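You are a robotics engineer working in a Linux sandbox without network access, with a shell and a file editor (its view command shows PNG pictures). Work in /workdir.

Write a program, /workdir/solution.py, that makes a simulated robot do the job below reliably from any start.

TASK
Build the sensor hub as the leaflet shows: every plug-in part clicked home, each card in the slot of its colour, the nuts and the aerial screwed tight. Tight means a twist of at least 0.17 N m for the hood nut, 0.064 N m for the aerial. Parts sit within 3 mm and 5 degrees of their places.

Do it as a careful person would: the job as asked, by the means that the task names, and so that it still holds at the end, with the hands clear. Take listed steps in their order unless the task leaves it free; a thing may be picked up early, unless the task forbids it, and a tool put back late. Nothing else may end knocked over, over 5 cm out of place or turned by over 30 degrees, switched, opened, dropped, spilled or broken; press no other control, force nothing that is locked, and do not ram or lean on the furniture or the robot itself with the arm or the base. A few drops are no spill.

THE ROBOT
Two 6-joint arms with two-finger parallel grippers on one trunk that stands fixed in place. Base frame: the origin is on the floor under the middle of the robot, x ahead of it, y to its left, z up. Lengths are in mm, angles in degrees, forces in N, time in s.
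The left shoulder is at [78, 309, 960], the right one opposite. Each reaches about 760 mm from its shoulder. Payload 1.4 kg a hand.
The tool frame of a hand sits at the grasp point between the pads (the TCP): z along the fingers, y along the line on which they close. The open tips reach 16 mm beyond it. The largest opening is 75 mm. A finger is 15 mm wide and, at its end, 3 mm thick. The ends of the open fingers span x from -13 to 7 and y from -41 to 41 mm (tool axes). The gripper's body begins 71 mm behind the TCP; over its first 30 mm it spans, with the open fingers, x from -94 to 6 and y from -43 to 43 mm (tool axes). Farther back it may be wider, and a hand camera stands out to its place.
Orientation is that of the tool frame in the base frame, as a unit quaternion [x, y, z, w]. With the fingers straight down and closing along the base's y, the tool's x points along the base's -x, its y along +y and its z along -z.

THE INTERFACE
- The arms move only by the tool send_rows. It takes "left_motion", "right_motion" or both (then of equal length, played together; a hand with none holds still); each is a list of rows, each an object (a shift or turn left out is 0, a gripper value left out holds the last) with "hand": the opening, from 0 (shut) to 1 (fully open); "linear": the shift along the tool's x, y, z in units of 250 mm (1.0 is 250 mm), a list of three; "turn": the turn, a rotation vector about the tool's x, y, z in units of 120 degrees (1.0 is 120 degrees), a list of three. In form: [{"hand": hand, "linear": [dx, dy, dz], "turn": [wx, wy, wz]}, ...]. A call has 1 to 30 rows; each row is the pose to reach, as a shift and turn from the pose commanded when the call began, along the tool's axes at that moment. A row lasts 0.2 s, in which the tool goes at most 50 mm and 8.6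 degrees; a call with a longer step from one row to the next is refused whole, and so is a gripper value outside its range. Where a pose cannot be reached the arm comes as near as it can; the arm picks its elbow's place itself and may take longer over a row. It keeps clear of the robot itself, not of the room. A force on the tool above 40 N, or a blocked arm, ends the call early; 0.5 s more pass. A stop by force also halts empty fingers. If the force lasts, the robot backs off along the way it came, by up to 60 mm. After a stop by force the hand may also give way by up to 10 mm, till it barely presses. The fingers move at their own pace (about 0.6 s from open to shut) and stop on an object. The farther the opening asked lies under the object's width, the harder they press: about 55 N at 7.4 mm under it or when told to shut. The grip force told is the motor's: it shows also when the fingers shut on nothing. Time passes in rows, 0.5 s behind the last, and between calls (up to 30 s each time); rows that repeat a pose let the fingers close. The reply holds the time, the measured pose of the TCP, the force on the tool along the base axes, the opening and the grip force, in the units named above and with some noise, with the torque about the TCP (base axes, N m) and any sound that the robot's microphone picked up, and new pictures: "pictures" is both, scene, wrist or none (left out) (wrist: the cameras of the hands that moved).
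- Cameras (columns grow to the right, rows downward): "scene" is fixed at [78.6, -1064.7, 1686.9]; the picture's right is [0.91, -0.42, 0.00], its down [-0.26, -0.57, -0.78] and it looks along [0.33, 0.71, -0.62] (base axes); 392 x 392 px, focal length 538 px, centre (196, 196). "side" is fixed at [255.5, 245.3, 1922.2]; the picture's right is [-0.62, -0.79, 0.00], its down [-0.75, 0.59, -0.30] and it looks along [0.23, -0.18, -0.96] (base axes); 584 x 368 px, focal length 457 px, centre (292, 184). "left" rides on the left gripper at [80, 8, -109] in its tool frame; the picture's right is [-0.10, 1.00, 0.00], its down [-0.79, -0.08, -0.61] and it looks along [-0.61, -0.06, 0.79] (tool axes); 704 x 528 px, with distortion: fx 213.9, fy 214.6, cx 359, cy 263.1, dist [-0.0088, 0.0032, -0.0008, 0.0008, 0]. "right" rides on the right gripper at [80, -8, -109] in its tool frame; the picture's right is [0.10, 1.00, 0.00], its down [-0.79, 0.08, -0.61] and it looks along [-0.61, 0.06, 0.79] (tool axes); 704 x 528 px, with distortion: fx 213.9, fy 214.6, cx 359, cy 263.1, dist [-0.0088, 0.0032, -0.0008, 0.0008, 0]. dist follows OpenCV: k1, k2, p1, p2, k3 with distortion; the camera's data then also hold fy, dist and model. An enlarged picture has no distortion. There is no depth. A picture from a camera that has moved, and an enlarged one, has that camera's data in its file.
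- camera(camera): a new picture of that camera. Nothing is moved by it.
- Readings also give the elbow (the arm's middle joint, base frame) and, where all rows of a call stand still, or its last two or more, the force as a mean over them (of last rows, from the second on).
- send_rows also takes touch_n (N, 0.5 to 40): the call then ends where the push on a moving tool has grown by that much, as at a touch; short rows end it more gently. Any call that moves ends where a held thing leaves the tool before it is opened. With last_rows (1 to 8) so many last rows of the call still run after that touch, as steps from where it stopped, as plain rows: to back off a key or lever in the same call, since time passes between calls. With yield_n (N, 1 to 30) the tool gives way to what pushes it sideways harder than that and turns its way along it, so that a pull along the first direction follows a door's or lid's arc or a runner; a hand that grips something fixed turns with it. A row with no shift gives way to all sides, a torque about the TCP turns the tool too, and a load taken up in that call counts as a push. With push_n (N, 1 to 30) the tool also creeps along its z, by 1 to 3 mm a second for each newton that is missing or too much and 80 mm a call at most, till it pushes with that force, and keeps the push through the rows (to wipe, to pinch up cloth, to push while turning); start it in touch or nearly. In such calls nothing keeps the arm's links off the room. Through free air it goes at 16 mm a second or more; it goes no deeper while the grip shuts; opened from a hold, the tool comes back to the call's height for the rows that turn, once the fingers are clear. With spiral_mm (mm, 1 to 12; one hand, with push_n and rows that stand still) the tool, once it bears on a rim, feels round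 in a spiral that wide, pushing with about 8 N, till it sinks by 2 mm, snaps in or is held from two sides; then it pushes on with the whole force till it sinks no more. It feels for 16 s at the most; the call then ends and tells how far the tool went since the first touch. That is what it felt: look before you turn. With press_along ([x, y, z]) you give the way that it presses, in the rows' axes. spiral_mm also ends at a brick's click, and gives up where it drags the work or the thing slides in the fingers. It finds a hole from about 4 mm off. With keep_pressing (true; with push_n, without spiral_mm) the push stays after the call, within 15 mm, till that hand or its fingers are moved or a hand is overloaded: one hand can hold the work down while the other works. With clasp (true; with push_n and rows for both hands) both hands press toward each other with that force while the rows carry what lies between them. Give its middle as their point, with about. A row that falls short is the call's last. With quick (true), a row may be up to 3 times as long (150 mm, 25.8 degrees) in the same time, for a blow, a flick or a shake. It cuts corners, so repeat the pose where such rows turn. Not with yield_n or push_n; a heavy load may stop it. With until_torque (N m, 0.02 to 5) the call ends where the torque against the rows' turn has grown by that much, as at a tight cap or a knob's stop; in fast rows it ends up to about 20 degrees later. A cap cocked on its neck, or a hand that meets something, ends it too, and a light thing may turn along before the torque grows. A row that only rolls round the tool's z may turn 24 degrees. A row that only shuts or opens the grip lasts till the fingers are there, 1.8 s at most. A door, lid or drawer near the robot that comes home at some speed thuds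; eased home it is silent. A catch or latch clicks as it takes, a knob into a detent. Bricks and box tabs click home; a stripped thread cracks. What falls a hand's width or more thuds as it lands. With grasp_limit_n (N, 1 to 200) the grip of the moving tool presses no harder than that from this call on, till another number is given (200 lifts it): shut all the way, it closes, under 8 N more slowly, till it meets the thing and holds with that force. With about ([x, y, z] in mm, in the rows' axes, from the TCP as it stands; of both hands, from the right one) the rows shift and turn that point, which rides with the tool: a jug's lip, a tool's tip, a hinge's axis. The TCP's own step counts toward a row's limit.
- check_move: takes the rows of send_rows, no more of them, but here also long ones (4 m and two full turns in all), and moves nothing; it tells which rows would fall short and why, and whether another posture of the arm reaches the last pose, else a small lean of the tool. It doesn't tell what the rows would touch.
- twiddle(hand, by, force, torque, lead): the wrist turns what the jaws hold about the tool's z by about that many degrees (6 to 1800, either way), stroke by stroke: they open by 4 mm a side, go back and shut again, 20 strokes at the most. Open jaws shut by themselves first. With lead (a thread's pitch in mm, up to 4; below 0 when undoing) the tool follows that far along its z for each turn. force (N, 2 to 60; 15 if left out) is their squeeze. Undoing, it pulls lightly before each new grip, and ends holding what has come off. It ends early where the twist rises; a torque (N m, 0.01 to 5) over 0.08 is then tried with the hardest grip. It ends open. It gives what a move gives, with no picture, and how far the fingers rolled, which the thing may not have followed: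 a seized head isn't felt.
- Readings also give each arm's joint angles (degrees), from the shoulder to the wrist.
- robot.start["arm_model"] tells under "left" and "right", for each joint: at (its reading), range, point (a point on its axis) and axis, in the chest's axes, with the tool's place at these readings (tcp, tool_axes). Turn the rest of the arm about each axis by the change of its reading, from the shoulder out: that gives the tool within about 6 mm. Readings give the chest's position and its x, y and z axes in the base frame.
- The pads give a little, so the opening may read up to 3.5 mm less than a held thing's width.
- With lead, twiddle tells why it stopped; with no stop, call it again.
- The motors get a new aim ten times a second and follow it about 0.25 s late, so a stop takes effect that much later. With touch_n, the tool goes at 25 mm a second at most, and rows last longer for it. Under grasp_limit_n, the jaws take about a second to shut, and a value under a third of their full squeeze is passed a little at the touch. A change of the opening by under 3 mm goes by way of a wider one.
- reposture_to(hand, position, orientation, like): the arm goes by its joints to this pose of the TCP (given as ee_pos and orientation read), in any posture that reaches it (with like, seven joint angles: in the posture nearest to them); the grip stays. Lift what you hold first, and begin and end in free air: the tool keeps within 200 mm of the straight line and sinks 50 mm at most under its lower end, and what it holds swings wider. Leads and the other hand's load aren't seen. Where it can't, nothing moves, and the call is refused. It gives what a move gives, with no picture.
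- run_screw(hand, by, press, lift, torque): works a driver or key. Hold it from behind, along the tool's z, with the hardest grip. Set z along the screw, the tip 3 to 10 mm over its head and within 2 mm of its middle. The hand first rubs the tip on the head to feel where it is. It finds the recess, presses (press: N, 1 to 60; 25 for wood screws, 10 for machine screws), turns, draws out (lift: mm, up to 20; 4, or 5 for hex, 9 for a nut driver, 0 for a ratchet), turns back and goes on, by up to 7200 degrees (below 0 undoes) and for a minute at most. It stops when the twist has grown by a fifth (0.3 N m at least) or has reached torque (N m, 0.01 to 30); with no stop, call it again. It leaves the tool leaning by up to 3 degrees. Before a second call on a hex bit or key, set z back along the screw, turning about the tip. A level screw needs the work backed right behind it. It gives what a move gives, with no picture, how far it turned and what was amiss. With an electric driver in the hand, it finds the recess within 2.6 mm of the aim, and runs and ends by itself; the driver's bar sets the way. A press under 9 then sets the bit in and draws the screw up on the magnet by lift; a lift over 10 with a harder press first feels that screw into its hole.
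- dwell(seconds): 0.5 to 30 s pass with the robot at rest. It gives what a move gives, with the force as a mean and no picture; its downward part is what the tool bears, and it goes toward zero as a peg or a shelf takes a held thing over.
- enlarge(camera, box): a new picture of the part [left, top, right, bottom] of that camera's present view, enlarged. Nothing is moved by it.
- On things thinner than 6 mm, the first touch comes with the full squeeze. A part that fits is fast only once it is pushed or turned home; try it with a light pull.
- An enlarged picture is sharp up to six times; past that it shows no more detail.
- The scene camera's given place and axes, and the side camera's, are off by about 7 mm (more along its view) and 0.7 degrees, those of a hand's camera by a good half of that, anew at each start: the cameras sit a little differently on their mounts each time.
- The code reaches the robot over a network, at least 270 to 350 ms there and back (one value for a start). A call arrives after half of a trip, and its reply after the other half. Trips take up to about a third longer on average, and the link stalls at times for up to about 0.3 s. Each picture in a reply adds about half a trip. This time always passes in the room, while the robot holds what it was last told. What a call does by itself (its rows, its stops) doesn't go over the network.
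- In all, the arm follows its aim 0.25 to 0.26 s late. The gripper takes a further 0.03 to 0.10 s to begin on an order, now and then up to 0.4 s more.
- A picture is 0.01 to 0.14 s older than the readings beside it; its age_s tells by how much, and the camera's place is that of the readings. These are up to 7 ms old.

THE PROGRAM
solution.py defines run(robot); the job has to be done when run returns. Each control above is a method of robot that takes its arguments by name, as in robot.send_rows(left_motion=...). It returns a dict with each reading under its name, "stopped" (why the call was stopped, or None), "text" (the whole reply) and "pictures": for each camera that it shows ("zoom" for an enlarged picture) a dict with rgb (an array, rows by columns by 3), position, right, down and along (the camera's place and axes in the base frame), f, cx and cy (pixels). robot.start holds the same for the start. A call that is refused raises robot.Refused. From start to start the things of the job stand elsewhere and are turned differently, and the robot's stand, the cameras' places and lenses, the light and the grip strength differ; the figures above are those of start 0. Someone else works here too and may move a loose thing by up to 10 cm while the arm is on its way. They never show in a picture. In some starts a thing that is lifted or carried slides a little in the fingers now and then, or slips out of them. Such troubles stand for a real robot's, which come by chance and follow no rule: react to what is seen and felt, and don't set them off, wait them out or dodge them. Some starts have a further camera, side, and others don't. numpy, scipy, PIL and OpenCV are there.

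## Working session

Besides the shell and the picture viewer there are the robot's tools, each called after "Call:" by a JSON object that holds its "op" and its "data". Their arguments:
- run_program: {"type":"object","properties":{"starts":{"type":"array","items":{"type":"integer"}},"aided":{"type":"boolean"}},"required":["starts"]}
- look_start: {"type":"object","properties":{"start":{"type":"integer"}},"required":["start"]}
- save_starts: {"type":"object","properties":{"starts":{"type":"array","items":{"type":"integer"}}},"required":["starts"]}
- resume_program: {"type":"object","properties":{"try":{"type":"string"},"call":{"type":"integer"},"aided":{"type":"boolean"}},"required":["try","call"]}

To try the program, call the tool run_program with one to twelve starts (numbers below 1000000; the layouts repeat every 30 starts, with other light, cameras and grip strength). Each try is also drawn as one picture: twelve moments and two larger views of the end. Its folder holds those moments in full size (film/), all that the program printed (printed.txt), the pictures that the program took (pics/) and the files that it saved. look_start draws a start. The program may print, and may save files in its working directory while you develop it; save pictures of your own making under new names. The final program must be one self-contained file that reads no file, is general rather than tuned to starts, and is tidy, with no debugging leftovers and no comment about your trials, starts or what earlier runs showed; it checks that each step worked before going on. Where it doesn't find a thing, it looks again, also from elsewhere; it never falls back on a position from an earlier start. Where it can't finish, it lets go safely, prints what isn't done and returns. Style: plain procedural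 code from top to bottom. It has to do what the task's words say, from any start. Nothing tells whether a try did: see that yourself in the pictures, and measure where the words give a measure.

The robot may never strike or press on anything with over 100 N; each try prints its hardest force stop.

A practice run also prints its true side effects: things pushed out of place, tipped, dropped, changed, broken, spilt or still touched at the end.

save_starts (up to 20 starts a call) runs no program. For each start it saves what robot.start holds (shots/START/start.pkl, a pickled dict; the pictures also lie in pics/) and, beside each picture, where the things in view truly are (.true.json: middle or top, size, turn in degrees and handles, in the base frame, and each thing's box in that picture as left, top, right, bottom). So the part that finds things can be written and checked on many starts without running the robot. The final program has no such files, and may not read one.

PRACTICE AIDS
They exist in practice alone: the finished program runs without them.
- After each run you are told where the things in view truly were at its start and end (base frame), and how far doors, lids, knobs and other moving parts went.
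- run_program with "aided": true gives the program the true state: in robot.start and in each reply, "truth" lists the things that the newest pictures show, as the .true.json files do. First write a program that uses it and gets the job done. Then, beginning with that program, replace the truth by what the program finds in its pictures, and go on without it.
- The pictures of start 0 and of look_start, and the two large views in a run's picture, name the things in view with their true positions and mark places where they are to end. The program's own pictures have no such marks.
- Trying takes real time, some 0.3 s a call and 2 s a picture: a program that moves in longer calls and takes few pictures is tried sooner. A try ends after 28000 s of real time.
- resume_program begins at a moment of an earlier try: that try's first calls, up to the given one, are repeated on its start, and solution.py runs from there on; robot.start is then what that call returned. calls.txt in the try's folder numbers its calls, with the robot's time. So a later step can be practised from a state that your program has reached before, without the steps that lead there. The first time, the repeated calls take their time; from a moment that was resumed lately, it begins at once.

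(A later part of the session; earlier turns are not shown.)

```bash
cd /workdir; cat src/c_models.py src/d_vision.py
```

```text
# ---------------------------------------------------------------- shapes of the things

COLOURS = {
    'table': (140, 146, 144), 'pcb': (25, 85, 58), 'cream': (190, 182, 150), 'green': (55, 150, 70),
    'black': (28, 28, 30), 'white': (200, 200, 195), 'gold': (185, 145, 50), 'metal': (165, 165, 178),
    'post': (120, 122, 118), 'blue': (35, 90, 180), 'yellow': (210, 175, 35), 'red': (180, 40, 40),
    'orange': (215, 105, 30), 'purple': (115, 40, 160), 'hood': (50, 80, 120), 'brown': (90, 55, 30),
    'finger': (40, 40, 40)}
MATERIALS = list(COLOURS)
CARDS = ('blue', 'yellow', 'red')


def solid(points, material, radius=0.0):
    """A convex body: its corners, face planes, edges with their two faces, and edge radius."""
    points = np.array(points, float)
    hull = ConvexHull(points)
    planes, face = np.unique(hull.equations.round(5) + 0.0, axis=0, return_inverse=True)
    edges = [[*(set(corners) & set(hull.simplices[j])), face[i], face[j]]
             for i, corners in enumerate(hull.simplices) for j in hull.neighbors[i] if face[i] < face[j]]
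    return {'points': points, 'planes': planes, 'edges': np.array(edges), 'radius': radius,
            'material': MATERIALS.index(material)}


def box(xs, ys, zs, material, radius=0.0):
    return solid(list(itertools.product(xs, ys, zs)), material, radius)


def span(middle, size):
    return middle - size / 2, middle + size / 2


def rod(x, y, zs, width, material, sides=16, top=None, phase=0.0):
    angles = (np.arange(sides) + phase) * 2 * np.pi / sides
    return solid([(x + w / 2 * np.cos(a), y + w / 2 * np.sin(a), z)
                  for z, w in zip(zs, (width, top or width)) for a in angles], material)


def wall(xs, ys, height, material, inner):
    """A socket's wall, chamfered at the top on its inner side (an axis and a sign)."""
    points = [(x, y, z) for x in xs for y in ys for z in (0, height - 1.2, height)]
    axis, sign = inner
    edge = (xs, ys)[axis][sign > 0]
    return solid([np.array(p) - np.eye(3)[axis] * sign * 1.2 * (p[2] == height and p[axis] == edge)
                  for p in points], material)


def socket(x, y, length, width, height, material, key=None):
    xs, ys = span(x, length), span(y, width)
    fronts = [xs] if key is None else [(xs[0], x + key - 2.1), (x + key + 2.1, xs[1])]
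    return [wall((xs[0], xs[0] + 2), ys, height, material, (0, 1)),
            wall((xs[1] - 2, xs[1]), ys, height, material, (0, -1)),
            wall(xs, (ys[1] - 2, ys[1]), height, material, (1, -1))] + [
        wall(part, (ys[0], ys[0] + 2), height, material, (1, 1)) for part in fronts]


def finger_shape(width):
    """Both fingers at an opening and the gripper's body, in the tool frame."""
    sections = [(16, -7, 0, 2), (-10, -30.4, 0.8, 6.5), (-30, -47.8, 2, 14.8), (-50, -75, 4.1, 23.3), (-62, -94, 4.6, 24)]
    shape = [box((-96, 8), (-62, 62), (-100, -60), 'finger')]
    for side in (-1, 1):
        rings = [[(x, side * (width / 2 + y), z) for x in (back, 6) for y in (inner, outer)]
                 for z, back, inner, outer in sections]
        shape += [solid(a + b, 'finger') for a, b in zip(rings, rings[1:])]
    return shape


def card_shape(colour):
    return [box((-0.7, 0.7), (-28, 28), (5, 34), colour), box((-0.7, 0.7), (-28, 6.7), (0, 5), colour),
            box((-0.7, 0.7), (9.3, 28), (0, 5), colour), box((-6, 6), (-16, 16), (34, 44), colour, 1),
            box((0.7, 1.7), (-11, -1), (14.5, 24.5), 'black'), box((0.7, 1.7), (5, 15), (16.5, 21.5), 'black'),
            rod(0, -10, (44, 44.1), 5.5, 'white')]


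# Where the plug-in parts go on the board, and the sockets' length, width, height, material and key.
PLACES = {'blue': [(-95, 20)], 'yellow': [(-67, 20)], 'red': [(-39, 20)],
          'relay': [(98, 38), (66, 38), (34, 38)], 'fuse': [(82, -3), (42, -3)],
          'flex': [(-96, -48), (-64, -48), (-32, -48), (0, -48)], 'terminal': [(32, -48), (64, -48), (96, -48)]}
SOCKETS = {'relay': (19.6, 32.6, 7, 'black', 3.8), 'fuse': (30.6, 14.6, 6, 'black', None),
           'flex': (28.6, 16.6, 4.2, 'cream', 5), 'terminal': (26.6, 18.6, 6, 'green', 5)}
PLATE = 16.7
PINS = [(-109, 58), (109, -12)]
STANDOFFS = [(x, y) for x in (-109, 0, 109) for y in (-58, 58)] + PINS[1:]
POSTS = [(-125, 24), (125, 24)]


def board_shape():
    shape = [box((-115, 115), (-65, 65), (-1.6, 0), 'pcb'), box((-14, 8), (-11.5, 27.5), (0, 24.4), 'black', 1),
             box(span(-3, 18.5), span(8, 7.5), (24.4, 24.45), 'white')]
    shape += [rod(x, y, (0, 0.05), 7.7, 'gold') for x, y in PINS]
    shape += [box(span(x, 7.8), span(-31, 4.4), (0, 1), 'black') for x in range(-100, 100, 32)]
    for colour in CARDS:
        x, y = PLACES[colour][0]
        shape += [box(span(x, 18.6), span(y, 69.3), (0, 0.05), colour), box(span(x, 6.7), span(y, 40.4), (0, 7.4), 'black')]
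        shape += [box(span(x, 7.9), span(y + side * 28.2, 7.3), (0, 20), 'white') for side in (-1, 1)]
    return shape + [body for kind in SOCKETS for x, y in PLACES[kind] for body in socket(x, y, *SOCKETS[kind])]


def chassis_shape():
    return ([box((-145, 145), (-75, 75), (4.5, PLATE - 1), 'table'), box((-145, 145), (-75, 75), (PLATE - 1, PLATE), 'metal', 0.5)]
            + [rod(x, y, (PLATE, PLATE + 9), 8.5, 'gold', 6, phase=0.5) for x, y in STANDOFFS]
            + [rod(x, y, (PLATE + 9, PLATE + 14.5), 3.7, 'post', 8) for x, y in PINS]
            + [rod(x, y, (PLATE, PLATE + 63.6), 11.2, 'post', 6, phase=0.5) for x, y in POSTS]
            + [rod(x, y, (PLATE + 63.6, PLATE + 79.5), 6, 'post', 8) for x, y in POSTS])


def hood_shape():
    return [box((-138, 138), (-38, 47), (0, 65.4), 'hood', 1), box((-138, 138), (-47, 46.9), (7.2, 65.5), 'hood', 1),
            box(span(0, 53), span(0, 16), (65.5, 80.5), 'black', 1.5), box(span(-70, 67), span(-30, 14.7), (65.5, 65.55), 'white'),
            rod(75, 0, (65.5, 68), 12.2, 'gold', 6, phase=0.5), rod(75, 0, (68, 76.5), 5, 'gold', 8),
            *[rod(x, 0, (65.5, 65.55), 5.8, 'black') for x, _ in POSTS]]


SHAPES = {
    'chassis': chassis_shape(), 'board': board_shape(), 'hood': hood_shape(),
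    **{colour: card_shape(colour) for colour in CARDS},
    'relay': [box((-7.5, 7.5), (-14, 14), (4.2, 27), 'orange', 1), box(span(0, 14.3), span(0, 27.3), (0, 4.2), 'black'),
              box(span(3.8, 3.3), (-16, -14), (1, 4.4), 'orange'), box(span(0, 6.8), span(-10.8, 3.4), (27, 27.1), 'white')],
    'fuse': [box((-13, 13), (-5, 5), (0, 18), 'purple', 1)] + [box(span(x, 6.1), (-5.1, 5.1), (0, 5), 'white') for x in (-8, 8)],
    'flex': [box((-12, 12), (-6.1, 6.1), (0, 12), 'cream', 1), box(span(5.1, 2.9), (-8.3, -6), (1, 3.4), 'cream'),
             box(span(-5.5, 9.7), (-0.2, 0.2), (12, 30.7), 'brown'), box(span(-5.5, 9.7), span(0, 3.8), (30.7, 37.4), 'black', 0.5)]
    + [box(span(x, 1.8), (-6.2, 6.2), (0, 5.1), 'table', 0.4) for x in (-11.2, 11.2)],
    'terminal': [box((-11, 11), (-7, 7), (0, 18), 'green', 1), box(span(5, 3), (-9, -7), (1, 5), 'green')]
    + [box(span(x, 4), (-7.1, -7), (8.8, 13.3), 'black') for x in (-7.1, 0, 7.1)]
    + [rod(x, 1, (18, 18.2), 4.5, 'white') for x in (-7.1, 0, 7.1)],
    'nut': [rod(0, 0, (0, 11.5), 24, 'black', 20)],
    'aerial': [rod(0, 0, (0, 13.4), 15.2, 'gold'), rod(0, 0, (13.4, 28), 15.3, 'black'), rod(0, 0, (28, 34.5), 15.3, 'black', top=9.8),
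               rod(0, 0, (34.5, 74), 9.8, 'black', top=8), rod(0, 0, (74, 76), 8, 'black', top=5)]}
CORNERS = {kind: np.concatenate([body['points'] for body in shape]) for kind, shape in SHAPES.items()}
MIDDLES = {kind: (points.min(0) + points.max(0)) / 2 for kind, points in CORNERS.items()}
COUNTS = {'chassis': 1, 'board': 1, 'hood': 1, **{kind: len(PLACES[kind]) for kind in PLACES}, 'nut': 2, 'aerial': 1}
SYMMETRY = {'fuse': 180, 'nut': 20, 'aerial': 20}
WRIST = [box((-76, -12), (-32, 32), (-205, -100), 'finger'), box((-140, -12), (-36, 36), (-205, -132), 'finger'),
         box((8, 66), (-22, 22), (-125, -80), 'finger'), box((64, 96), (-24, 24), (-126, -94), 'finger')]


def skin(shape):
    """Points on the surface of a shape, for finding how near something comes to it."""
    cloud = []
    for body in shape:
        low, high = body['points'].min(0), body['points'].max(0)
        if high[2] - low[2] > 0.3:
            spacing = 2.5 if (high - low).max() < 100 else 5
            axes = [np.linspace(a, b, int((b - a) / spacing) + 2) for a, b in zip(low, high)]
            grid = np.stack(np.meshgrid(*axes), -1).reshape(-1, 3)
            cloud += [grid[(grid == high).any(1) | (grid == low)[:, :2].any(1)]]
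    return np.concatenate(cloud)


SKINS = {kind: skin(shape) for kind, shape in SHAPES.items()}


# ---------------------------------------------------------------- fitting a shape to a picture

def features(rgb):
    """Brightness and two colour ratios, all logarithmic, so that shade and colour cast only shift them."""
    r, g, b = np.moveaxis(np.log(np.asarray(rgb, np.float32) + 10), -1, 0)
    return np.stack([0.15 * (r + g + b), r - g, b - g], -1)


TINTS = features(list(COLOURS.values()))


def project(picture, points):
    return points[..., :2] / np.maximum(points[..., 2:], 1) * picture['f'] + (picture['cx'], picture['cy'])


def rays(picture, pixels):
    flat = (pixels - vec(picture['cx'], picture['cy'])) / picture['f']
    return np.concatenate([flat, np.ones(flat.shape[:-1] + (1,))], -1)


def sample(image, pixels):
    where = (pixels - 0.5).astype(np.float32)
    return cv2.remap(image, where[..., 0], where[..., 1], cv2.INTER_LINEAR, borderMode=cv2.BORDER_REPLICATE)


def in_frame(picture, pixels, border=3):
    height, width = picture['rgb'].shape[:2]
    return ((pixels > border) & (pixels < (width - border, height - border))).all(-1)


def cast(picture, scene, pixels):
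    """Depth and material at the pixels, for a list of shapes with their poses in the camera's frame."""
    ray = rays(picture, pixels)
    depth, material = np.full(len(ray), np.inf), np.zeros(len(ray), int)
    for shape, pose in scene:
        eye = inv(pose)[:3, 3]
        local = ray @ pose[:3, :3]
        for body in shape:
            corners = project(picture, apply(pose, body['points']))
            near = np.flatnonzero(((pixels >= corners.min(0)) & (pixels <= corners.max(0))).all(1))
            if len(near):
                rate = local[near] @ body['planes'][:, :3].T + 1e-12
                t = -(body['planes'][:, :3] @ eye + body['planes'][:, 3]) / rate
                enter = np.where(rate < 0, t, 0).max(1)
                hit = (enter < np.where(rate > 0, t, np.inf).min(1)) & (enter < depth[near])
                depth[near[hit]], material[near[hit]] = enter[hit], body['material']
    return depth, material


def outline(picture, shape, pose, others, spacing):
    """Points on the shape's visible borders between two materials, with the contrast to expect there."""
    eye = inv(pose)[:3, 3]
    found = []
    for index, body in enumerate(shape):
        a, b, one, other = body['edges'].T
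        points, normals = body['points'], body['planes'][:, :3]
        facing = normals @ eye + body['planes'][:, 3] > 0
        corners = project(picture, apply(pose, points))
        counts = np.clip(np.linalg.norm(corners[a] - corners[b], axis=1) / spacing, 1, 150).astype(int)
        counts *= facing[one] != facing[other]
        edge = np.repeat(np.arange(len(a)), counts)
        along = (np.arange(len(edge)) - np.repeat(counts.cumsum() - counts, counts) + 0.5) / counts[edge]
        run = points[b[edge]] - points[a[edge]]
        point = points[a[edge]] + along[:, None] * run
        outward = normals[one[edge]] + normals[other[edge]]
        across = unit(np.cross(point - eye, run))
        across *= np.sign((across * outward).sum(1, keepdims=True))
        found.append((point, point + body['radius'] * (across - outward), across,
                      np.stack([0 * edge + index, a[edge], b[edge], along], 1)))
    sharp, point, across, ident = map(np.concatenate, zip(*found))
    seen = apply(pose, sharp)
    pixel = project(picture, seen)
    normal = unit(project(picture, apply(pose, sharp + 0.1 * across)) - pixel)
    keep = in_frame(picture, pixel) & (seen[:, 2] > 20)
    point, seen, pixel, normal, ident, sharp = point[keep], seen[keep], pixel[keep], normal[keep], ident[keep], sharp[keep]
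    depth, material = cast(picture, [(shape, pose), *others], np.concatenate([pixel - normal, pixel + normal]))
    depth, material = depth.reshape(2, -1), material.reshape(2, -1)
    own = np.array([body['material'] for body in shape])[ident[:, 0].astype(int)]
    keep = (depth.min(0) > seen[:, 2] - 1.5 - 4 * seen[:, 2] / picture['f']) & (material[0] == own)
    keep &= (material[0] != material[1]) & (material[1] != MATERIALS.index('finger'))
    outline.ident = (ident[keep], (point - sharp)[keep])
    return point[keep], normal[keep], (TINTS[material[1]] - TINTS[material[0]])[keep]


def smoothed(picture, blur):
    if ('smooth', blur) not in picture:
        picture['smooth', blur] = cv2.GaussianBlur(features(picture['rgb']), (0, 0), blur)
    return picture['smooth', blur]


def responses(picture, pixel, normal, contrast, reach, blur):
    """How well the picture shows the expected contrast at steps along each point's normal."""
    step = max(0.5, blur / 2)
    offsets = np.arange(-np.ceil(reach / step), np.ceil(reach / step) + 1) * step
    line = pixel[:, None] + offsets[:, None] * normal[:, None]
    gap, image = (0.7 + blur) * normal[:, None], smoothed(picture, blur)
    sideways = gap[..., ::-1] * (1.5, -1.5)
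    change = sum(sample(image, line + gap + k * sideways) - sample(image, line - gap + k * sideways)
                 for k in (-1, 0, 1)) / 3
    size = np.linalg.norm(contrast, axis=1)[:, None]
    along = (change * contrast[:, None]).sum(2) / size
    agreement = np.clip(along / (np.linalg.norm(change, axis=2) + 1e-6), 0, 1)
    return offsets, along * agreement ** 2 / size


def best_shift(picture, pixel, normal, contrast, reach):
    """The shift of the whole outline in the picture at which most of it meets an edge."""
    stride = max(1.5, reach / 25)
    offsets, response = responses(picture, pixel, normal, contrast, reach, 1.5)
    response = maximum_filter1d(np.clip(response, 0, 0.35), 2 * round(stride) + 1)
    shifts = np.stack(np.meshgrid(*[np.arange(-reach, reach + 1, stride)] * 2), -1).reshape(-1, 2)
    shifts = shifts[np.linalg.norm(shifts, axis=1) <= reach]
    column = np.rint((normal @ shifts.T - offsets[0]) / (offsets[1] - offsets[0])).astype(int)
    votes = np.take_along_axis(response, np.clip(column, 0, len(offsets) - 1), 1).mean(0)
    return shifts[np.argmax(votes * (1 - 0.15 * (shifts ** 2).sum(1) / reach ** 2))]


def fit(picture, shape, guess, spread, others=(), search=12, start=None):
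    """Fits a shape's pose (camera frame) to a picture, from a guess with that covariance and up to search px off.

    Gives the pose, the share of the outline that was found, the measured twist from the guess and its covariance."""
    pose, share, information, prior = guess if start is None else start, 0.0, np.zeros((6, 6)), np.linalg.inv(spread)
    for width in [width for width, beyond in ((0, 12), (24, 60), (12, 9)) if search > beyond] + [6, 3, 2]:
        point, normal, contrast = outline(picture, shape, pose, others, 4 if 0 < width < 6 else 7)
        if len(point) < 12:
            share = 0.0
            break
        pixel = project(picture, apply(pose, point))
        if width == 0:
            offsets = (normal @ best_shift(picture, pixel, normal, contrast, search))[:, None]
            strength, width = np.ones_like(offsets), 6
        else:
            steps, response = responses(picture, pixel, normal, contrast, width + 1.5, np.clip(width / 8, 0.7, 1.5))
            left, middle, right = response[:, :-2], response[:, 1:-1], response[:, 2:]
            peak = (middle > left) & (middle >= right) & (middle > 0.07) & (middle > 0.25 * response.max(1)[:, None])
            offsets = steps[1:-1] + (steps[1] - steps[0]) * np.clip(
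                (right - left) / (2 * (2 * middle - left - right) + 1e-9), -1, 1)
            strength = peak * np.minimum(middle, 0.4) / 0.4
        rate = np.stack([((project(picture, apply(pose @ from_twist(0.01 * e), point)) - pixel) * normal).sum(1)
                         for e in np.eye(6)], 1) * 100
        change, before = np.zeros(6), twist(inv(guess) @ pose)
        for sigma in width * vec(1, 0.7, 0.5, 0.4, 0.3, 0.3):
            weight = strength * (np.exp(-0.5 * ((offsets - (rate @ change)[:, None]) / sigma) ** 2) if offsets.shape[1] > 1 else 1)
            total = weight.sum(1)
            wanted = (weight * offsets).sum(1) / (total + 1e-9)
            trust = total / (total + 0.1) / max(1, len(point) / 40) / max(0.5, width / 4) ** 2
            information = (rate.T * trust) @ rate
            change = np.linalg.solve(information + prior, (rate.T * trust) @ wanted - prior @ before)
        pose = pose @ from_twist(change)
        share = float(((strength > 0) & (np.abs(offsets - (rate @ change)[:, None]) < 1.5)).any(1).mean())
        fit.last = (point, normal, pixel + wanted[:, None] * normal, total / (total + 0.1), outline.ident)
    noise, moved = np.linalg.inv(information + 1e-4 * np.eye(6)), twist(inv(guess) @ pose)
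    return pose, share, moved + noise @ prior @ moved, noise + (shape_error(pose, point) if share else 0)


def shape_error(pose, points):
    """The covariance that small faults of a shape add to a fit: they tell most on a small thing's distance and tilt."""
    middle, small = points.mean(0), (33 / max(25, norm(np.ptp(points, axis=0)))) ** 2
    turns = np.hstack([np.cross(middle, np.radians(np.eye(3))), np.eye(3)]) * (0.1 + 3 * small)
    seen = apply(pose, points)
    area = cv2.contourArea(cv2.convexHull((seen[:, :2] / seen[:, 2:] * seen[:, 2].mean()).astype(np.float32)))
    away = np.pad(middle - inv(pose)[:3, 3], (0, 3)) * (0.005 + 14 / max(area, 330))
    return turns.T @ turns + np.outer(away, away) + np.diag(vec(0.15, 0.15, 0.15, 0, 0, 0) ** 2)


def support(picture, shape, pose, others):
    """How much speaks for a pose: the outline that the picture shows, less a price for all of it."""
    point, normal, contrast = outline(picture, shape, pose, others, 3)
    if len(point) < 12:
        return 0.0
    response = responses(picture, project(picture, apply(pose, point)), normal, contrast, 1.5, 1.0)[1]
    return float((np.clip(response.max(1) / 0.3, 0, 1) - 0.45).sum())
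```

```bash
cd /workdir; cat src/g_look.py src/h_plan.py src/j_grasps.py
```

```text
# ---------------------------------------------------------------- looking with the hand cameras

def snap(hand, points, margin=0.0):
    """An enlarged picture from the hand's camera that shows the points, with a margin (mm) round them."""
    local = apply(inv(camera_pose(hand)), np.atleast_2d(points))
    depth = np.maximum(local[:, 2:], 30)
    pixels, room = local[:, :2] / depth * 214 + (359, 263), margin * 214 / depth
    low, high = np.maximum((pixels - room).min(0), 0), np.minimum((pixels + room).max(0), (704, 528))
    half = np.clip(((high - low) / (704, 528)).max(), 1 / 6, 1) * vec(352, 264)
    middle = np.clip((low + high) / 2, half, (704, 528) - half)
    return enlarged(hand, [*(middle - half), *(middle + half)])


def enlarged(hand, corners):
    picture = dict(call('enlarge', camera=hand, box=[float(value) for value in corners])['pictures']['zoom'])
    given = frame(picture['position'], np.stack([picture['right'], picture['down'], picture['along']], 1))
    picture.update(hand=hand, q=unchain(hand, inv(shoulder(hand)) @ given @ inv(mount(hand))), width=ARMS[hand]['width'])
    return picture


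def seen_from(picture, thing):
    if thing['hand'] == picture['hand']:
        return inv(lens(picture['hand'])) @ own_pose(thing)
    return inv(camera_pose(picture['hand'], picture['q'])) @ pose_of(thing)


def scenery(picture, thing=None):
    """The fingers and the other things in view, in the camera's frame."""
    hand = picture['hand']
    scene = [(finger_shape(picture['width']), inv(lens(hand))),
             (gripper(ARMS[OTHER[hand]]['width']), inv(camera_pose(hand, picture['q'])) @ tool_pose(OTHER[hand]))]
    scene += [(SHAPES[other['kind']], seen_from(picture, other)) for other in known(thing)]
    corners = [apply(pose, np.concatenate([body['points'] for body in shape])) for shape, pose in scene]
    size = picture['rgb'].shape[1::-1]
    return [item for item, points in zip(scene, corners) if points[:, 2].max() > 20
            and (project(picture, points).max(0) > 0).all() and (project(picture, points).min(0) < size).all()]


def measure(picture, shape, function, slots, others, least, gate, start=None):
    """Fits a shape whose pose in the camera's frame is a function of the state, and corrects the state by it."""
    guess, rates = linearised(function, slots)
    expected = rates @ WORLD['spread'] @ rates.T
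    doubt = np.sqrt(np.linalg.eigvalsh(expected[:3, :3]).max()) * picture['f'] / max(guess[2, 3], 60)
    search = min(4 * doubt + 6, 200) if start is None else 6
    pose, share, found, noise = fit(picture, shape, guess, 4 * expected + np.diag([0.25] * 6), others, search, start)
    return share >= least and correct(rates, found, noise, gate)


def register(picture, thing, least=0.55, gate=50, start=None):
    slots = [SLOTS[hand] for hand in {picture['hand'], thing['hand']} - {None}] + [thing['slots']]
    slots = np.concatenate(slots + [the('chassis')['slots']] * thing['home'])
    return measure(picture, SHAPES[thing['kind']], lambda: seen_from(picture, thing), slots, scenery(picture, thing), least, gate, start)


def observe(hand, thing, margin=10, least=0.55):
    """Takes a picture of a thing and corrects its pose. Tells whether it was seen where it should be."""
    return register(snap(hand, apply(pose_of(thing), CORNERS[thing['kind']]), margin), thing, least)


def find_fingers(hand):
    picture = snap(hand, apply(tool_pose(hand), np.array([(0, -ARMS[hand]['width'] / 2, 0), (0, ARMS[hand]['width'] / 2, 0)])), 40)
    return measure(picture, finger_shape(picture['width']), lambda: inv(lens(hand)), SLOTS[hand][21:], (), 0.4, 60)


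# ---------------------------------------------------------------- ways through free space

PARKED = {hand: shift(250, 520 * s, 1000) @ pointing(40 * s, 10) for hand, s in SIDE.items()}
GRIPPERS = {}
BULGES = np.array([(x, side * y, z) for x, y, z in ((-140, 36, -205), (-140, 36, -132), (-96, 62, -80), (96, 24, -110)) for side in (-1, 1)])


def gripper(opening):
    key = round(opening)
    if key not in GRIPPERS:
        GRIPPERS[key] = finger_shape(key) + WRIST
    return GRIPPERS[key]


def obstacles(*skipped):
    return np.concatenate([np.zeros((0, 3))] + [apply(pose_of(thing), SKINS[thing['kind']]) for thing in known(*skipped) if not thing['hand']])


def clearance(bodies, pose, cloud, enough=20.0):
    """How far convex bodies at a pose stay from a cloud of points and from the table, which the fingertips may touch."""
    corners = [apply(pose, body['points']) for body in bodies]
    low, high = np.min([c.min(0) for c in corners], 0), np.max([c.max(0) for c in corners], 0)
    gap = min(enough, *(c[:, 2].min() - TABLE + 3 * (body['points'][0, 2] > 0) for c, body in zip(corners, bodies)))
    near = cloud[cloud[:, 2] > low[2] - enough]
    near = near[((near > low - enough) & (near < high + enough)).all(1)]
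    for body, points in zip(bodies, corners):
        close = near[((near > points.min(0) - gap) & (near < points.max(0) + gap)).all(1)]
        if len(close):
            gap = min(gap, (apply(inv(pose), close) @ body['planes'][:, :3].T + body['planes'][:, 3]).max(1).min())
    return gap


def load_of(hand):
    """The gripper's bodies and the box round what it holds."""
    thing, bodies = ARMS[hand]['held'], gripper(ARMS[hand]['width'])
    if thing is None:
        return bodies
    corners = CORNERS[thing['kind']]
    return bodies + [solid(apply(own_pose(thing), box(*zip(corners.min(0), corners.max(0)), 'black')['points']), 'black')]


def reach_cost(hand, poses):
    """What it costs to have the tool at poses: more near the joints' limits, near the trunk, and with the arm stretched or folded."""
    q = joints_for(hand, poses)
    spare, elbow, rear = leeway(q), q[..., 2], (poses[..., 0, :3] @ BULGES.T).min(-1) + poses[..., 0, 3]
    cost = sum(np.maximum(0, excess) ** 2 for excess in ((12 - spare) / 8, (np.abs(elbow - 105) - 40) / 30, (185 - rear) / 25, (q[..., 0] - 56) / 8))
    return np.where((spare > 2.5) & (rear > 150) & (q[..., 0] < 68), cost, np.inf)


def limited(q):
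    return np.clip(q, LOWEST + 1, HIGHEST - 1)


def route(hand, goal):
    """A path of joint readings to a tool pose: up, over everything in the way, and down."""
    start, bodies, cloud = tool_pose(hand), load_of(hand), np.concatenate([obstacles(), arm_points(OTHER[hand])])
    far = norm(twist(inv(start) @ goal) * (1, 1, 1, 2, 2, 2)) > 90
    needed = min(15, clearance(bodies, start, cloud) - 1, clearance(bodies, goal, cloud) - 1)
    points, best = np.concatenate([body['points'] for body in bodies]), None
    for height in range(int(TABLE), 1061, 30):
        up, down = ([limited(joints_for(hand, shift(0, 0, z - pose[2, 3]) @ pose))
                     for z in np.linspace(pose[2, 3], max(height, pose[2, 3]), int(max(0, height - pose[2, 3]) / 45 + 1.99))]
                    for pose in (start, goal))
        across = [tool_pose(hand, q) for q in np.linspace(up[-1], down[-1], int(np.abs(up[-1] - down[-1]).max() / 3) + 3)]
        gap = min(apply(pose, points)[:, 2].min() for pose in across) - TABLE - 45 if far else 20
        if gap > 0:
            gap = min(clearance(bodies, pose, cloud) for pose in across) - (15 if far else needed)
        if best is None or gap > best[0]:
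            best = gap, up[1:] + down[::-1]
        if gap >= 0:
            break
    return best[1]


def edge_points(bodies):
    return np.concatenate([np.linspace(body['points'][a], body['points'][b], 7) for body in bodies for a, b, _, _ in body['edges']])


def arm_points(hand, q=None):
    """Points over an arm's gripper and along its links, now or at the joint readings q."""
    q = ARMS[hand]['q'] if q is None else q
    elbow = apply(shoulder(hand) @ turn(0, 0, -SIDE[hand] * q[0]) @ shift(20, 0, 0) @ turn(0, q[1], 0), vec(0, 0, 264))
    links = np.linspace(elbow, apply(tool_pose(hand, q), vec(-80, 0, -166)), 12)
    links = (links[:, None] + 35 * np.vstack([np.eye(3), -np.eye(3)])).reshape(-1, 3)
    return np.concatenate([links, apply(tool_pose(hand, q), edge_points(load_of(hand)))])


def arm_gap(hand, q, other_q=None):
    """How far an arm at the joint readings q stays from the other one."""
    return cKDTree(arm_points(OTHER[hand], other_q)).query(arm_points(hand, q), distance_upper_bound=100)[0].min()


def park(hand):
    if norm(tool_pose(hand)[:3, 3] - PARKED[hand][:3, 3]) > 40:
        travel(hand, PARKED[hand], alone=False)


def travel(hand, goal, opening=None, alone=True):
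    """Goes to a pose through free air. Unless both hands are to work together, the other one makes way first."""
    if alone:
        park(OTHER[hand])
    return any(follow(hand, route(hand, goal), opening=opening) for _ in range(2))


def viewpoint(hand, target, distance, steep=45, heading=None):
    """A tool pose from which the hand's camera sees a point past its own fingers and the other arm."""
    outward = np.degrees(np.arctan2(*(target - shoulder(hand)[:3, 3])[1::-1]))
    options, other = [], arm_points(OTHER[hand])
    for yaw, tilt, far in itertools.product(outward + np.arange(-90, 91, 15), range(-20, 51, 10), distance * vec(1, 1.25, 1.6, 2.2)):
        aim = pointing(yaw, tilt)
        pose = shift(*target) @ aim @ inv(shift(*lens(hand)[:3, 3] + far * vec(-0.31, 0, 0.95)))
        if reach_cost(hand, pose) < np.inf:
            options.append((far / distance * 2 + abs(tilt + 18 - steep) / 30 + abs(wrap(yaw - (outward if heading is None else heading))) / 60, pose))
    cloud = obstacles()
    for _, pose in sorted(options, key=first):
        sight = np.linspace((pose @ lens(hand))[:3, 3], target, 30)[:-int(1500 / distance)]
        if (clearance(load_of(hand), pose, cloud, 25) > 20 and arm_gap(hand, joints_for(hand, pose)) > 45
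                and np.linalg.norm(sight[:, None] - other, axis=2).min() > 15):
            return pose
    return None


# ---------------------------------------------------------------- choosing grasps

# The block that the fingers pinch: its middle, length and width, its foot and top, and how low the fingertips go on it.
HOLDS = {'relay': (0, 0, 15, 28, 0, 27, 13), 'fuse': (0, 0, 26, 10, 0, 18, 10), 'flex': (0, 0, 24, 12, 0, 12, 6.8),
         'terminal': (0, 0, 22, 14, 0, 18, 10), 'board': (-3, 8, 22, 39, 0, 24.4, 6), 'hood': (0, 0, 56, 18, 65.5, 80.5, 68),
         'nut': (0, 0, 24, 24, 0, 11.5, 3), 'aerial': (0, 0, 15, 15, 0, 28, 7), **{colour: (0, 0, 12, 32, 34, 44, 35) for colour in CARDS}}
TILTS = (-35, -24, -12, 0, 10, 20, 28, 36, 44, 51, 56, 61, 67)
SCREWED = ('nut', 'aerial')
CHANCE = np.random.default_rng(0)
STAGING = 3.0
MARGIN = 7.0
OPEN_GRIPPER = edge_points(gripper(75))
# The leaflet's steps: the kind of part, the thing it goes on, and its place on that thing.
JOBS = [{'kind': kind, 'base': base, 'pose': shift(*place), 'done': False} for kind, base, place in [
    ('board', 'chassis', (0, 0, PLATE + 10.6)),
    *[(kind, 'board', (x, y, 0)) for kind in CARDS + ('relay', 'fuse') for x, y in PLACES[kind]],
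    ('hood', 'chassis', (0, 24, PLATE)),
    *[('nut', 'hood', (x, 0, 65.5)) for x, _ in POSTS],
    *[(kind, 'board', (x, y, 0)) for kind in ('flex', 'terminal') for x, y in PLACES[kind]],
    ('aerial', 'hood', (75, 0, 68))]]


def on_chassis(job):
    """The drawn place of a job's part on the chassis."""
    return job['pose'] if job['base'] == 'chassis' else on_chassis(next(base for base in JOBS if base['kind'] == job['base'])) @ job['pose']


def pinch(x, y, low, heading, tilt):
    """The tool's pose with the fingertips over a point and their lowest corner at a height."""
    corner = 6.5 * np.clip(tilt / 40, -1, 1)
    rise = (6.5 - abs(corner)) * abs(np.sin(np.radians(tilt)))
    return shift(x, y, low + rise) @ pointing(heading, tilt) @ shift(0.5 - corner, 0, -16)


def grasp(use, pose, width, tilt, cost=0.0, family=None):
    """A way to hold a thing: what it serves for, the tool's pose in the thing's frame, the width pinched, and a cost."""
    return {'use': use, 'pose': pose, 'width': width, 'cost': cost + (tilt / 36) ** 2 + 0.5 * (tilt < 0), 'family': family}


def fitting_grasps(kind):
    """The grasps with which a part can be put in its place."""
    x, y, length, width, _, _, low = HOLDS[kind]
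    tilts = (0, 4, 8, 12) if kind in SCREWED else TILTS[1:] if kind in BIG else TILTS[1:-3]
    return [grasp('fit', pinch(x, y, low, heading, tilt), length if heading % 180 else width, tilt,
                  tilt * (kind in SCREWED), (heading % SYMMETRY.get(kind, 360), tilt))
            for heading in range(0, 360, 20 if kind in SCREWED else 90) for tilt in tilts]


def edge_grasps(kind):
    """The grasps across a lying card's side edges, which leave its grip block free for the other hand."""
    return [grasp('give', inv(rest) @ pinch(*apply(rest, vec(0, 0, 23))[:2], TABLE + 0.5, heading, tilt), 56, tilt)
            for rest in resting_poses(kind)[1:3] for heading in (0, 180) for tilt in TILTS[1:-4]]


def carrying_grasps(kind, pose, step):
    """The grasps from above on a thing in any pose. A rough one is askew, and turns the thing as it closes."""
    x, y, length, width, foot, top, low = HOLDS[kind]
    block = apply(pose, box(span(x, length), span(y, width), (foot, top), 'black')['points'])
    middle, level = apply(pose, vec(x, y, 0.4 * foot + 0.6 * top)), pose[:3, np.argmin(np.abs(pose[2, :3]) + (0.1, 0, 0.2))]
    low = max(TABLE + 1.5, block[:, 2].max() - (4.5 if kind in CARDS else max(top - low, 9)))
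    grasps = []
    for angle, tilt in itertools.product(range(0, 360, step), TILTS):
        tool = pinch(*middle[:2], low, np.degrees(np.arctan2(level[1], level[0])) + angle, tilt)
        if kind in SCREWED and lean_of(pose) < 45:
            grasps.append(grasp('rough', inv(pose) @ tool, width, tilt))
        elif (across := np.ptp(block @ tool[:3, 1])) < 62:
            grasps.append(grasp('rough' if angle % 90 else 'carry', inv(pose) @ tool, across, tilt, 0.5 + 4 * (angle % 90 > 0)))
    return grasps


def crowding(opening, pose, cloud, roomy=4.0):
    gap = clearance(gripper(min(opening, 75)), pose, cloud, roomy)
    return 2.5 * (1 - gap / roomy) ** 2 if gap > 0 else np.inf


def fitting_costs(job, grasps):
    """For each hand and grasp, the cost of finishing a job with it, once the chassis is where it is to go."""
    hub = WORLD.get('goal', pose_of(the('chassis')))
    there = [other for other in JOBS if other['done']] + list(itertools.takewhile(lambda other: other is not job, JOBS))
    cloud = apply(hub, np.concatenate([SKINS['chassis']] + [apply(on_chassis(other), SKINS[other['kind']])
                                                            for other in JOBS if any(other is each for each in there)]))
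    if 'goal' not in WORLD:
        cloud = np.concatenate([cloud, obstacles(*[thing for thing in THINGS if thing['home'] or thing['kind'] in ('chassis', job['kind'])])])
    costs, ways = np.full((2, len(grasps)), np.inf), np.zeros((2, len(grasps)))
    for i, each in enumerate(grasps):
        tool = hub @ on_chassis(job) @ each['pose']
        reach = vec(*[reach_cost(hand, tool) for hand in HANDS])
        if each['use'] == 'fit' and reach.min() < np.inf:
            alike = [other['family'] == each['family'] for other in grasps]
            costs[:, alike] = np.minimum(costs[:, alike], (reach + each['cost'] + crowding(each['width'] + 4, tool, cloud, 2.5))[:, None])
            ways[:, alike] += (reach < 2.5)[:, None]
    if job['kind'] in SCREWED:
        costs += (12 / (ways + 0.01)) ** 2 - 1
    for i, each in enumerate(grasps):
        if each['use'] == 'give':
            for h in (0, 1):
                takers = [j for j in np.argsort(costs[1 - h]) if grasps[j]['use'] == 'fit' and costs[1 - h, j] < np.inf][:4]
                costs[h, i] = min([costs[1 - h, j] + meeting_cost(each['pose'], grasps[j]) for j in takers], default=np.inf)
    return costs


def meeting_cost(giver, taker):
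    """How near two grippers come when both are on a card."""
    lifted = shift(0, 0, 2 * TABLE)
    return crowding(taker['width'] + 16, lifted @ taker['pose'], apply(lifted @ giver, OPEN_GRIPPER), 14)


def hemmed_in(thing):
    """Whether the fingertips may not get down beside a card: it rests on something, or they did not before."""
    return place_of(thing)[2] > TABLE + 7 or abs(lean_of(pose_of(thing)) - 81) > 11 or len(thing['failed']) > 0


def picking_costs(thing, grasps):
    """For each hand and grasp, the cost of taking a thing from where it is. Notes how far the fingers should open."""
    pose, cloud = pose_of(thing), obstacles()
    costs = np.array([reach_cost(hand, pose @ np.array([each['pose'] for each in grasps])) for hand in HANDS])
    for i, each in enumerate(grasps):
        tool = pose @ each['pose']
        if costs[:, i].min() < np.inf:
            cost, each['opening'] = np.inf, 75
            for spare in (16, 11, 7):
                if cost > (16 - spare) / 7 and abs(tool[2, 1]) < 0.6:
                    cost, each['opening'] = min((cost, each['opening']), (
                        crowding(each['width'] + spare, tool, cloud, 3) + (16 - spare) / 7, each['width'] + spare))
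            costs[:, i] += cost + each['cost'] + 8 * (each['use'] == 'give' and hemmed_in(thing))
            for hand, failed in thing['failed']:
                costs[HANDS.index(hand), i] += 2 * (norm(rotvec(inv(failed) @ each['pose'])) < 15)
    return costs


def movable_for(thing):
    """The small things that could be cleared away to make room for a large one that is still to be picked up."""
    return [other for other in known() if thing['kind'] in BIG and not thing['hand'] and not other['home'] and other['kind'] not in BIG + ('aerial',)]


def spots_for(thing, rests):
    """Poses in which a thing could be put down with room round it, which rest each is, and their costs."""
    kind, movable = thing['kind'], movable_for(thing)
    taken = footprints([corners_of(other) for other in known(thing, *movable) if not other['hand']] + WORLD['kept'])
    room, parts = distance_from(taken | ~WORLD['bench']), np.array([place_of(other) for other in movable]).reshape(-1, 3)
    radii = vec(*[norm(np.ptp(corners_of(other), axis=0)[:2]) / 2 for other in movable])
    low, high = CORNERS[kind].min(0), CORNERS[kind].max(0)
    lattice = np.array(list(itertools.product(*[np.linspace(a, b, int((b - a) / 25) + 2) for a, b in zip(low, high)])))
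    places = GRID[25:125:4, 55:345:4].reshape(-1, 3) * (1, 1, 0)
    places = places[room[cells_of(places)] > 15]
    spots, numbers, costs = [], [], []
    for (number, rest), yaw in itertools.product(enumerate(rests), range(0, 360, 15)):
        turned = turn(0, 0, yaw) @ rest
        gap = room[cells_of(places[:, None] + apply(turned, lattice))].min(1)
        here, gap = places[gap > 8], gap[gap > 8]
        local = apply(inv(turned), parts - here[:, None])
        covered = (np.maximum(low - local, local - high)[..., :2].max(2) < radii + 8).sum(1)
        spots.append(turned + np.pad(here[..., None], ((0, 0), (0, 1), (3, 0))))
        numbers.append(np.full(len(here), number))
        costs.append((np.maximum(0, (25 if kind in BIG else 40) - gap) / 20) ** 2 + covered
                     + np.linalg.norm((here - place_of(thing))[:, :2], axis=1) / 600)
    spots, numbers, costs = map(np.concatenate, (spots, numbers, costs))
    chosen = np.argsort(costs + 3 * CHANCE.random(len(costs)))[:2000]
    return spots[chosen], numbers[chosen], costs[chosen]


def plan(thing, job, must_move=False):
    """The cheapest way to get a thing to where a job needs it, putting it down up to twice for a new grasp.

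    Gives the cost and the first step: a hand, a grasp, and the pose in which to put the thing down, or None."""
    kind, pose = thing['kind'], pose_of(thing)
    grasps = fitting_grasps(kind) + (edge_grasps(kind) if kind in CARDS else [])
    last, now = fitting_costs(job, grasps), picking_costs(thing, grasps)
    h, i = np.unravel_index(np.argmin(now + last), now.shape)
    direct = np.inf if must_move else now[h, i] + last[h, i], HANDS[h], grasps[i], None
    if direct[0] < STAGING + 2 * last.min() + 0.5:
        return direct
    fallen = kind not in CARDS and lean_of(pose) > 45
    rests = resting_poses(kind)[:5 if fallen else 1] if kind not in CARDS else resting_poses(kind)[slice(7, 11) if lean_of(pose) > 140 else slice(1, 3)]
    others = carrying_grasps(kind, pose, 15)
    costs = picking_costs(thing, others)
    best = np.argsort(costs.min(0))[:60 if fallen else 24]
    later = [each for rest in rests[1:] if fallen for each in carrying_grasps(kind, rest, 90) if each['cost'] > 1.5]
    grasps += [others[i] for i in best] + later
    now = np.hstack([now, costs[:, best], np.full((2, len(later)), np.inf)])
    last = np.hstack([last, np.full((2, len(grasps) - last.shape[1]), np.inf)])
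    return min(direct, plan_by_table(thing, rests, grasps, now, last), key=first)


def plan_by_table(thing, rests, grasps, now, last):
    spots, numbers, price = spots_for(thing, rests)
    if not len(spots):
        return np.inf, None, None, None
    tools, own = np.array([each['pose'] for each in grasps]), vec(*[each['cost'] for each in grasps])
    there, cloud, checked = np.full((len(spots), 2, len(grasps)), np.inf, np.float32), obstacles(thing, *movable_for(thing)), set()
    for (number, rest), (i, each) in itertools.product(enumerate(rests), enumerate(grasps)):
        if abs((rest @ tools[i])[2, 1]) < 0.2 and (cost := crowding(each['width'] + 10, rest @ tools[i], cloud[:0], 3)) < np.inf:
            for h, hand in enumerate(HANDS):
                there[numbers == number, h, i] = cost + reach_cost(hand, spots[numbers == number] @ tools[i])
    for _ in range(80):
        held = last
        for _ in range(2):
            onward = (there + own + held).reshape(len(spots), -1)
            via = there + (onward.min(1) + price + STAGING)[:, None, None]
            held = np.minimum(last, via.min(0))
        total = now + via.min(0)
        h, i = np.unravel_index(np.argmin(total), total.shape)
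        spot = np.argmin(via[:, h, i])
        fresh = {(spot, i), (spot, np.argmin(onward[spot]) % len(grasps))} - checked
        if np.isinf(total[h, i]) or not fresh:
            return total[h, i], HANDS[h], grasps[i], spots[spot]
        for _, j in fresh:
            cost = crowding(grasps[j]['width'] + 14, spots[spot] @ tools[j] @ shift(0, 0, -3), cloud, 6)
            there[spot, :, j] += cost * (cost > 0.3)
            price[np.linalg.norm((spots - spots[spot])[:, :2, 3], axis=1) < 40] += 0.3 * (cost > 1)
        checked |= fresh
    return np.inf, None, None, None
```

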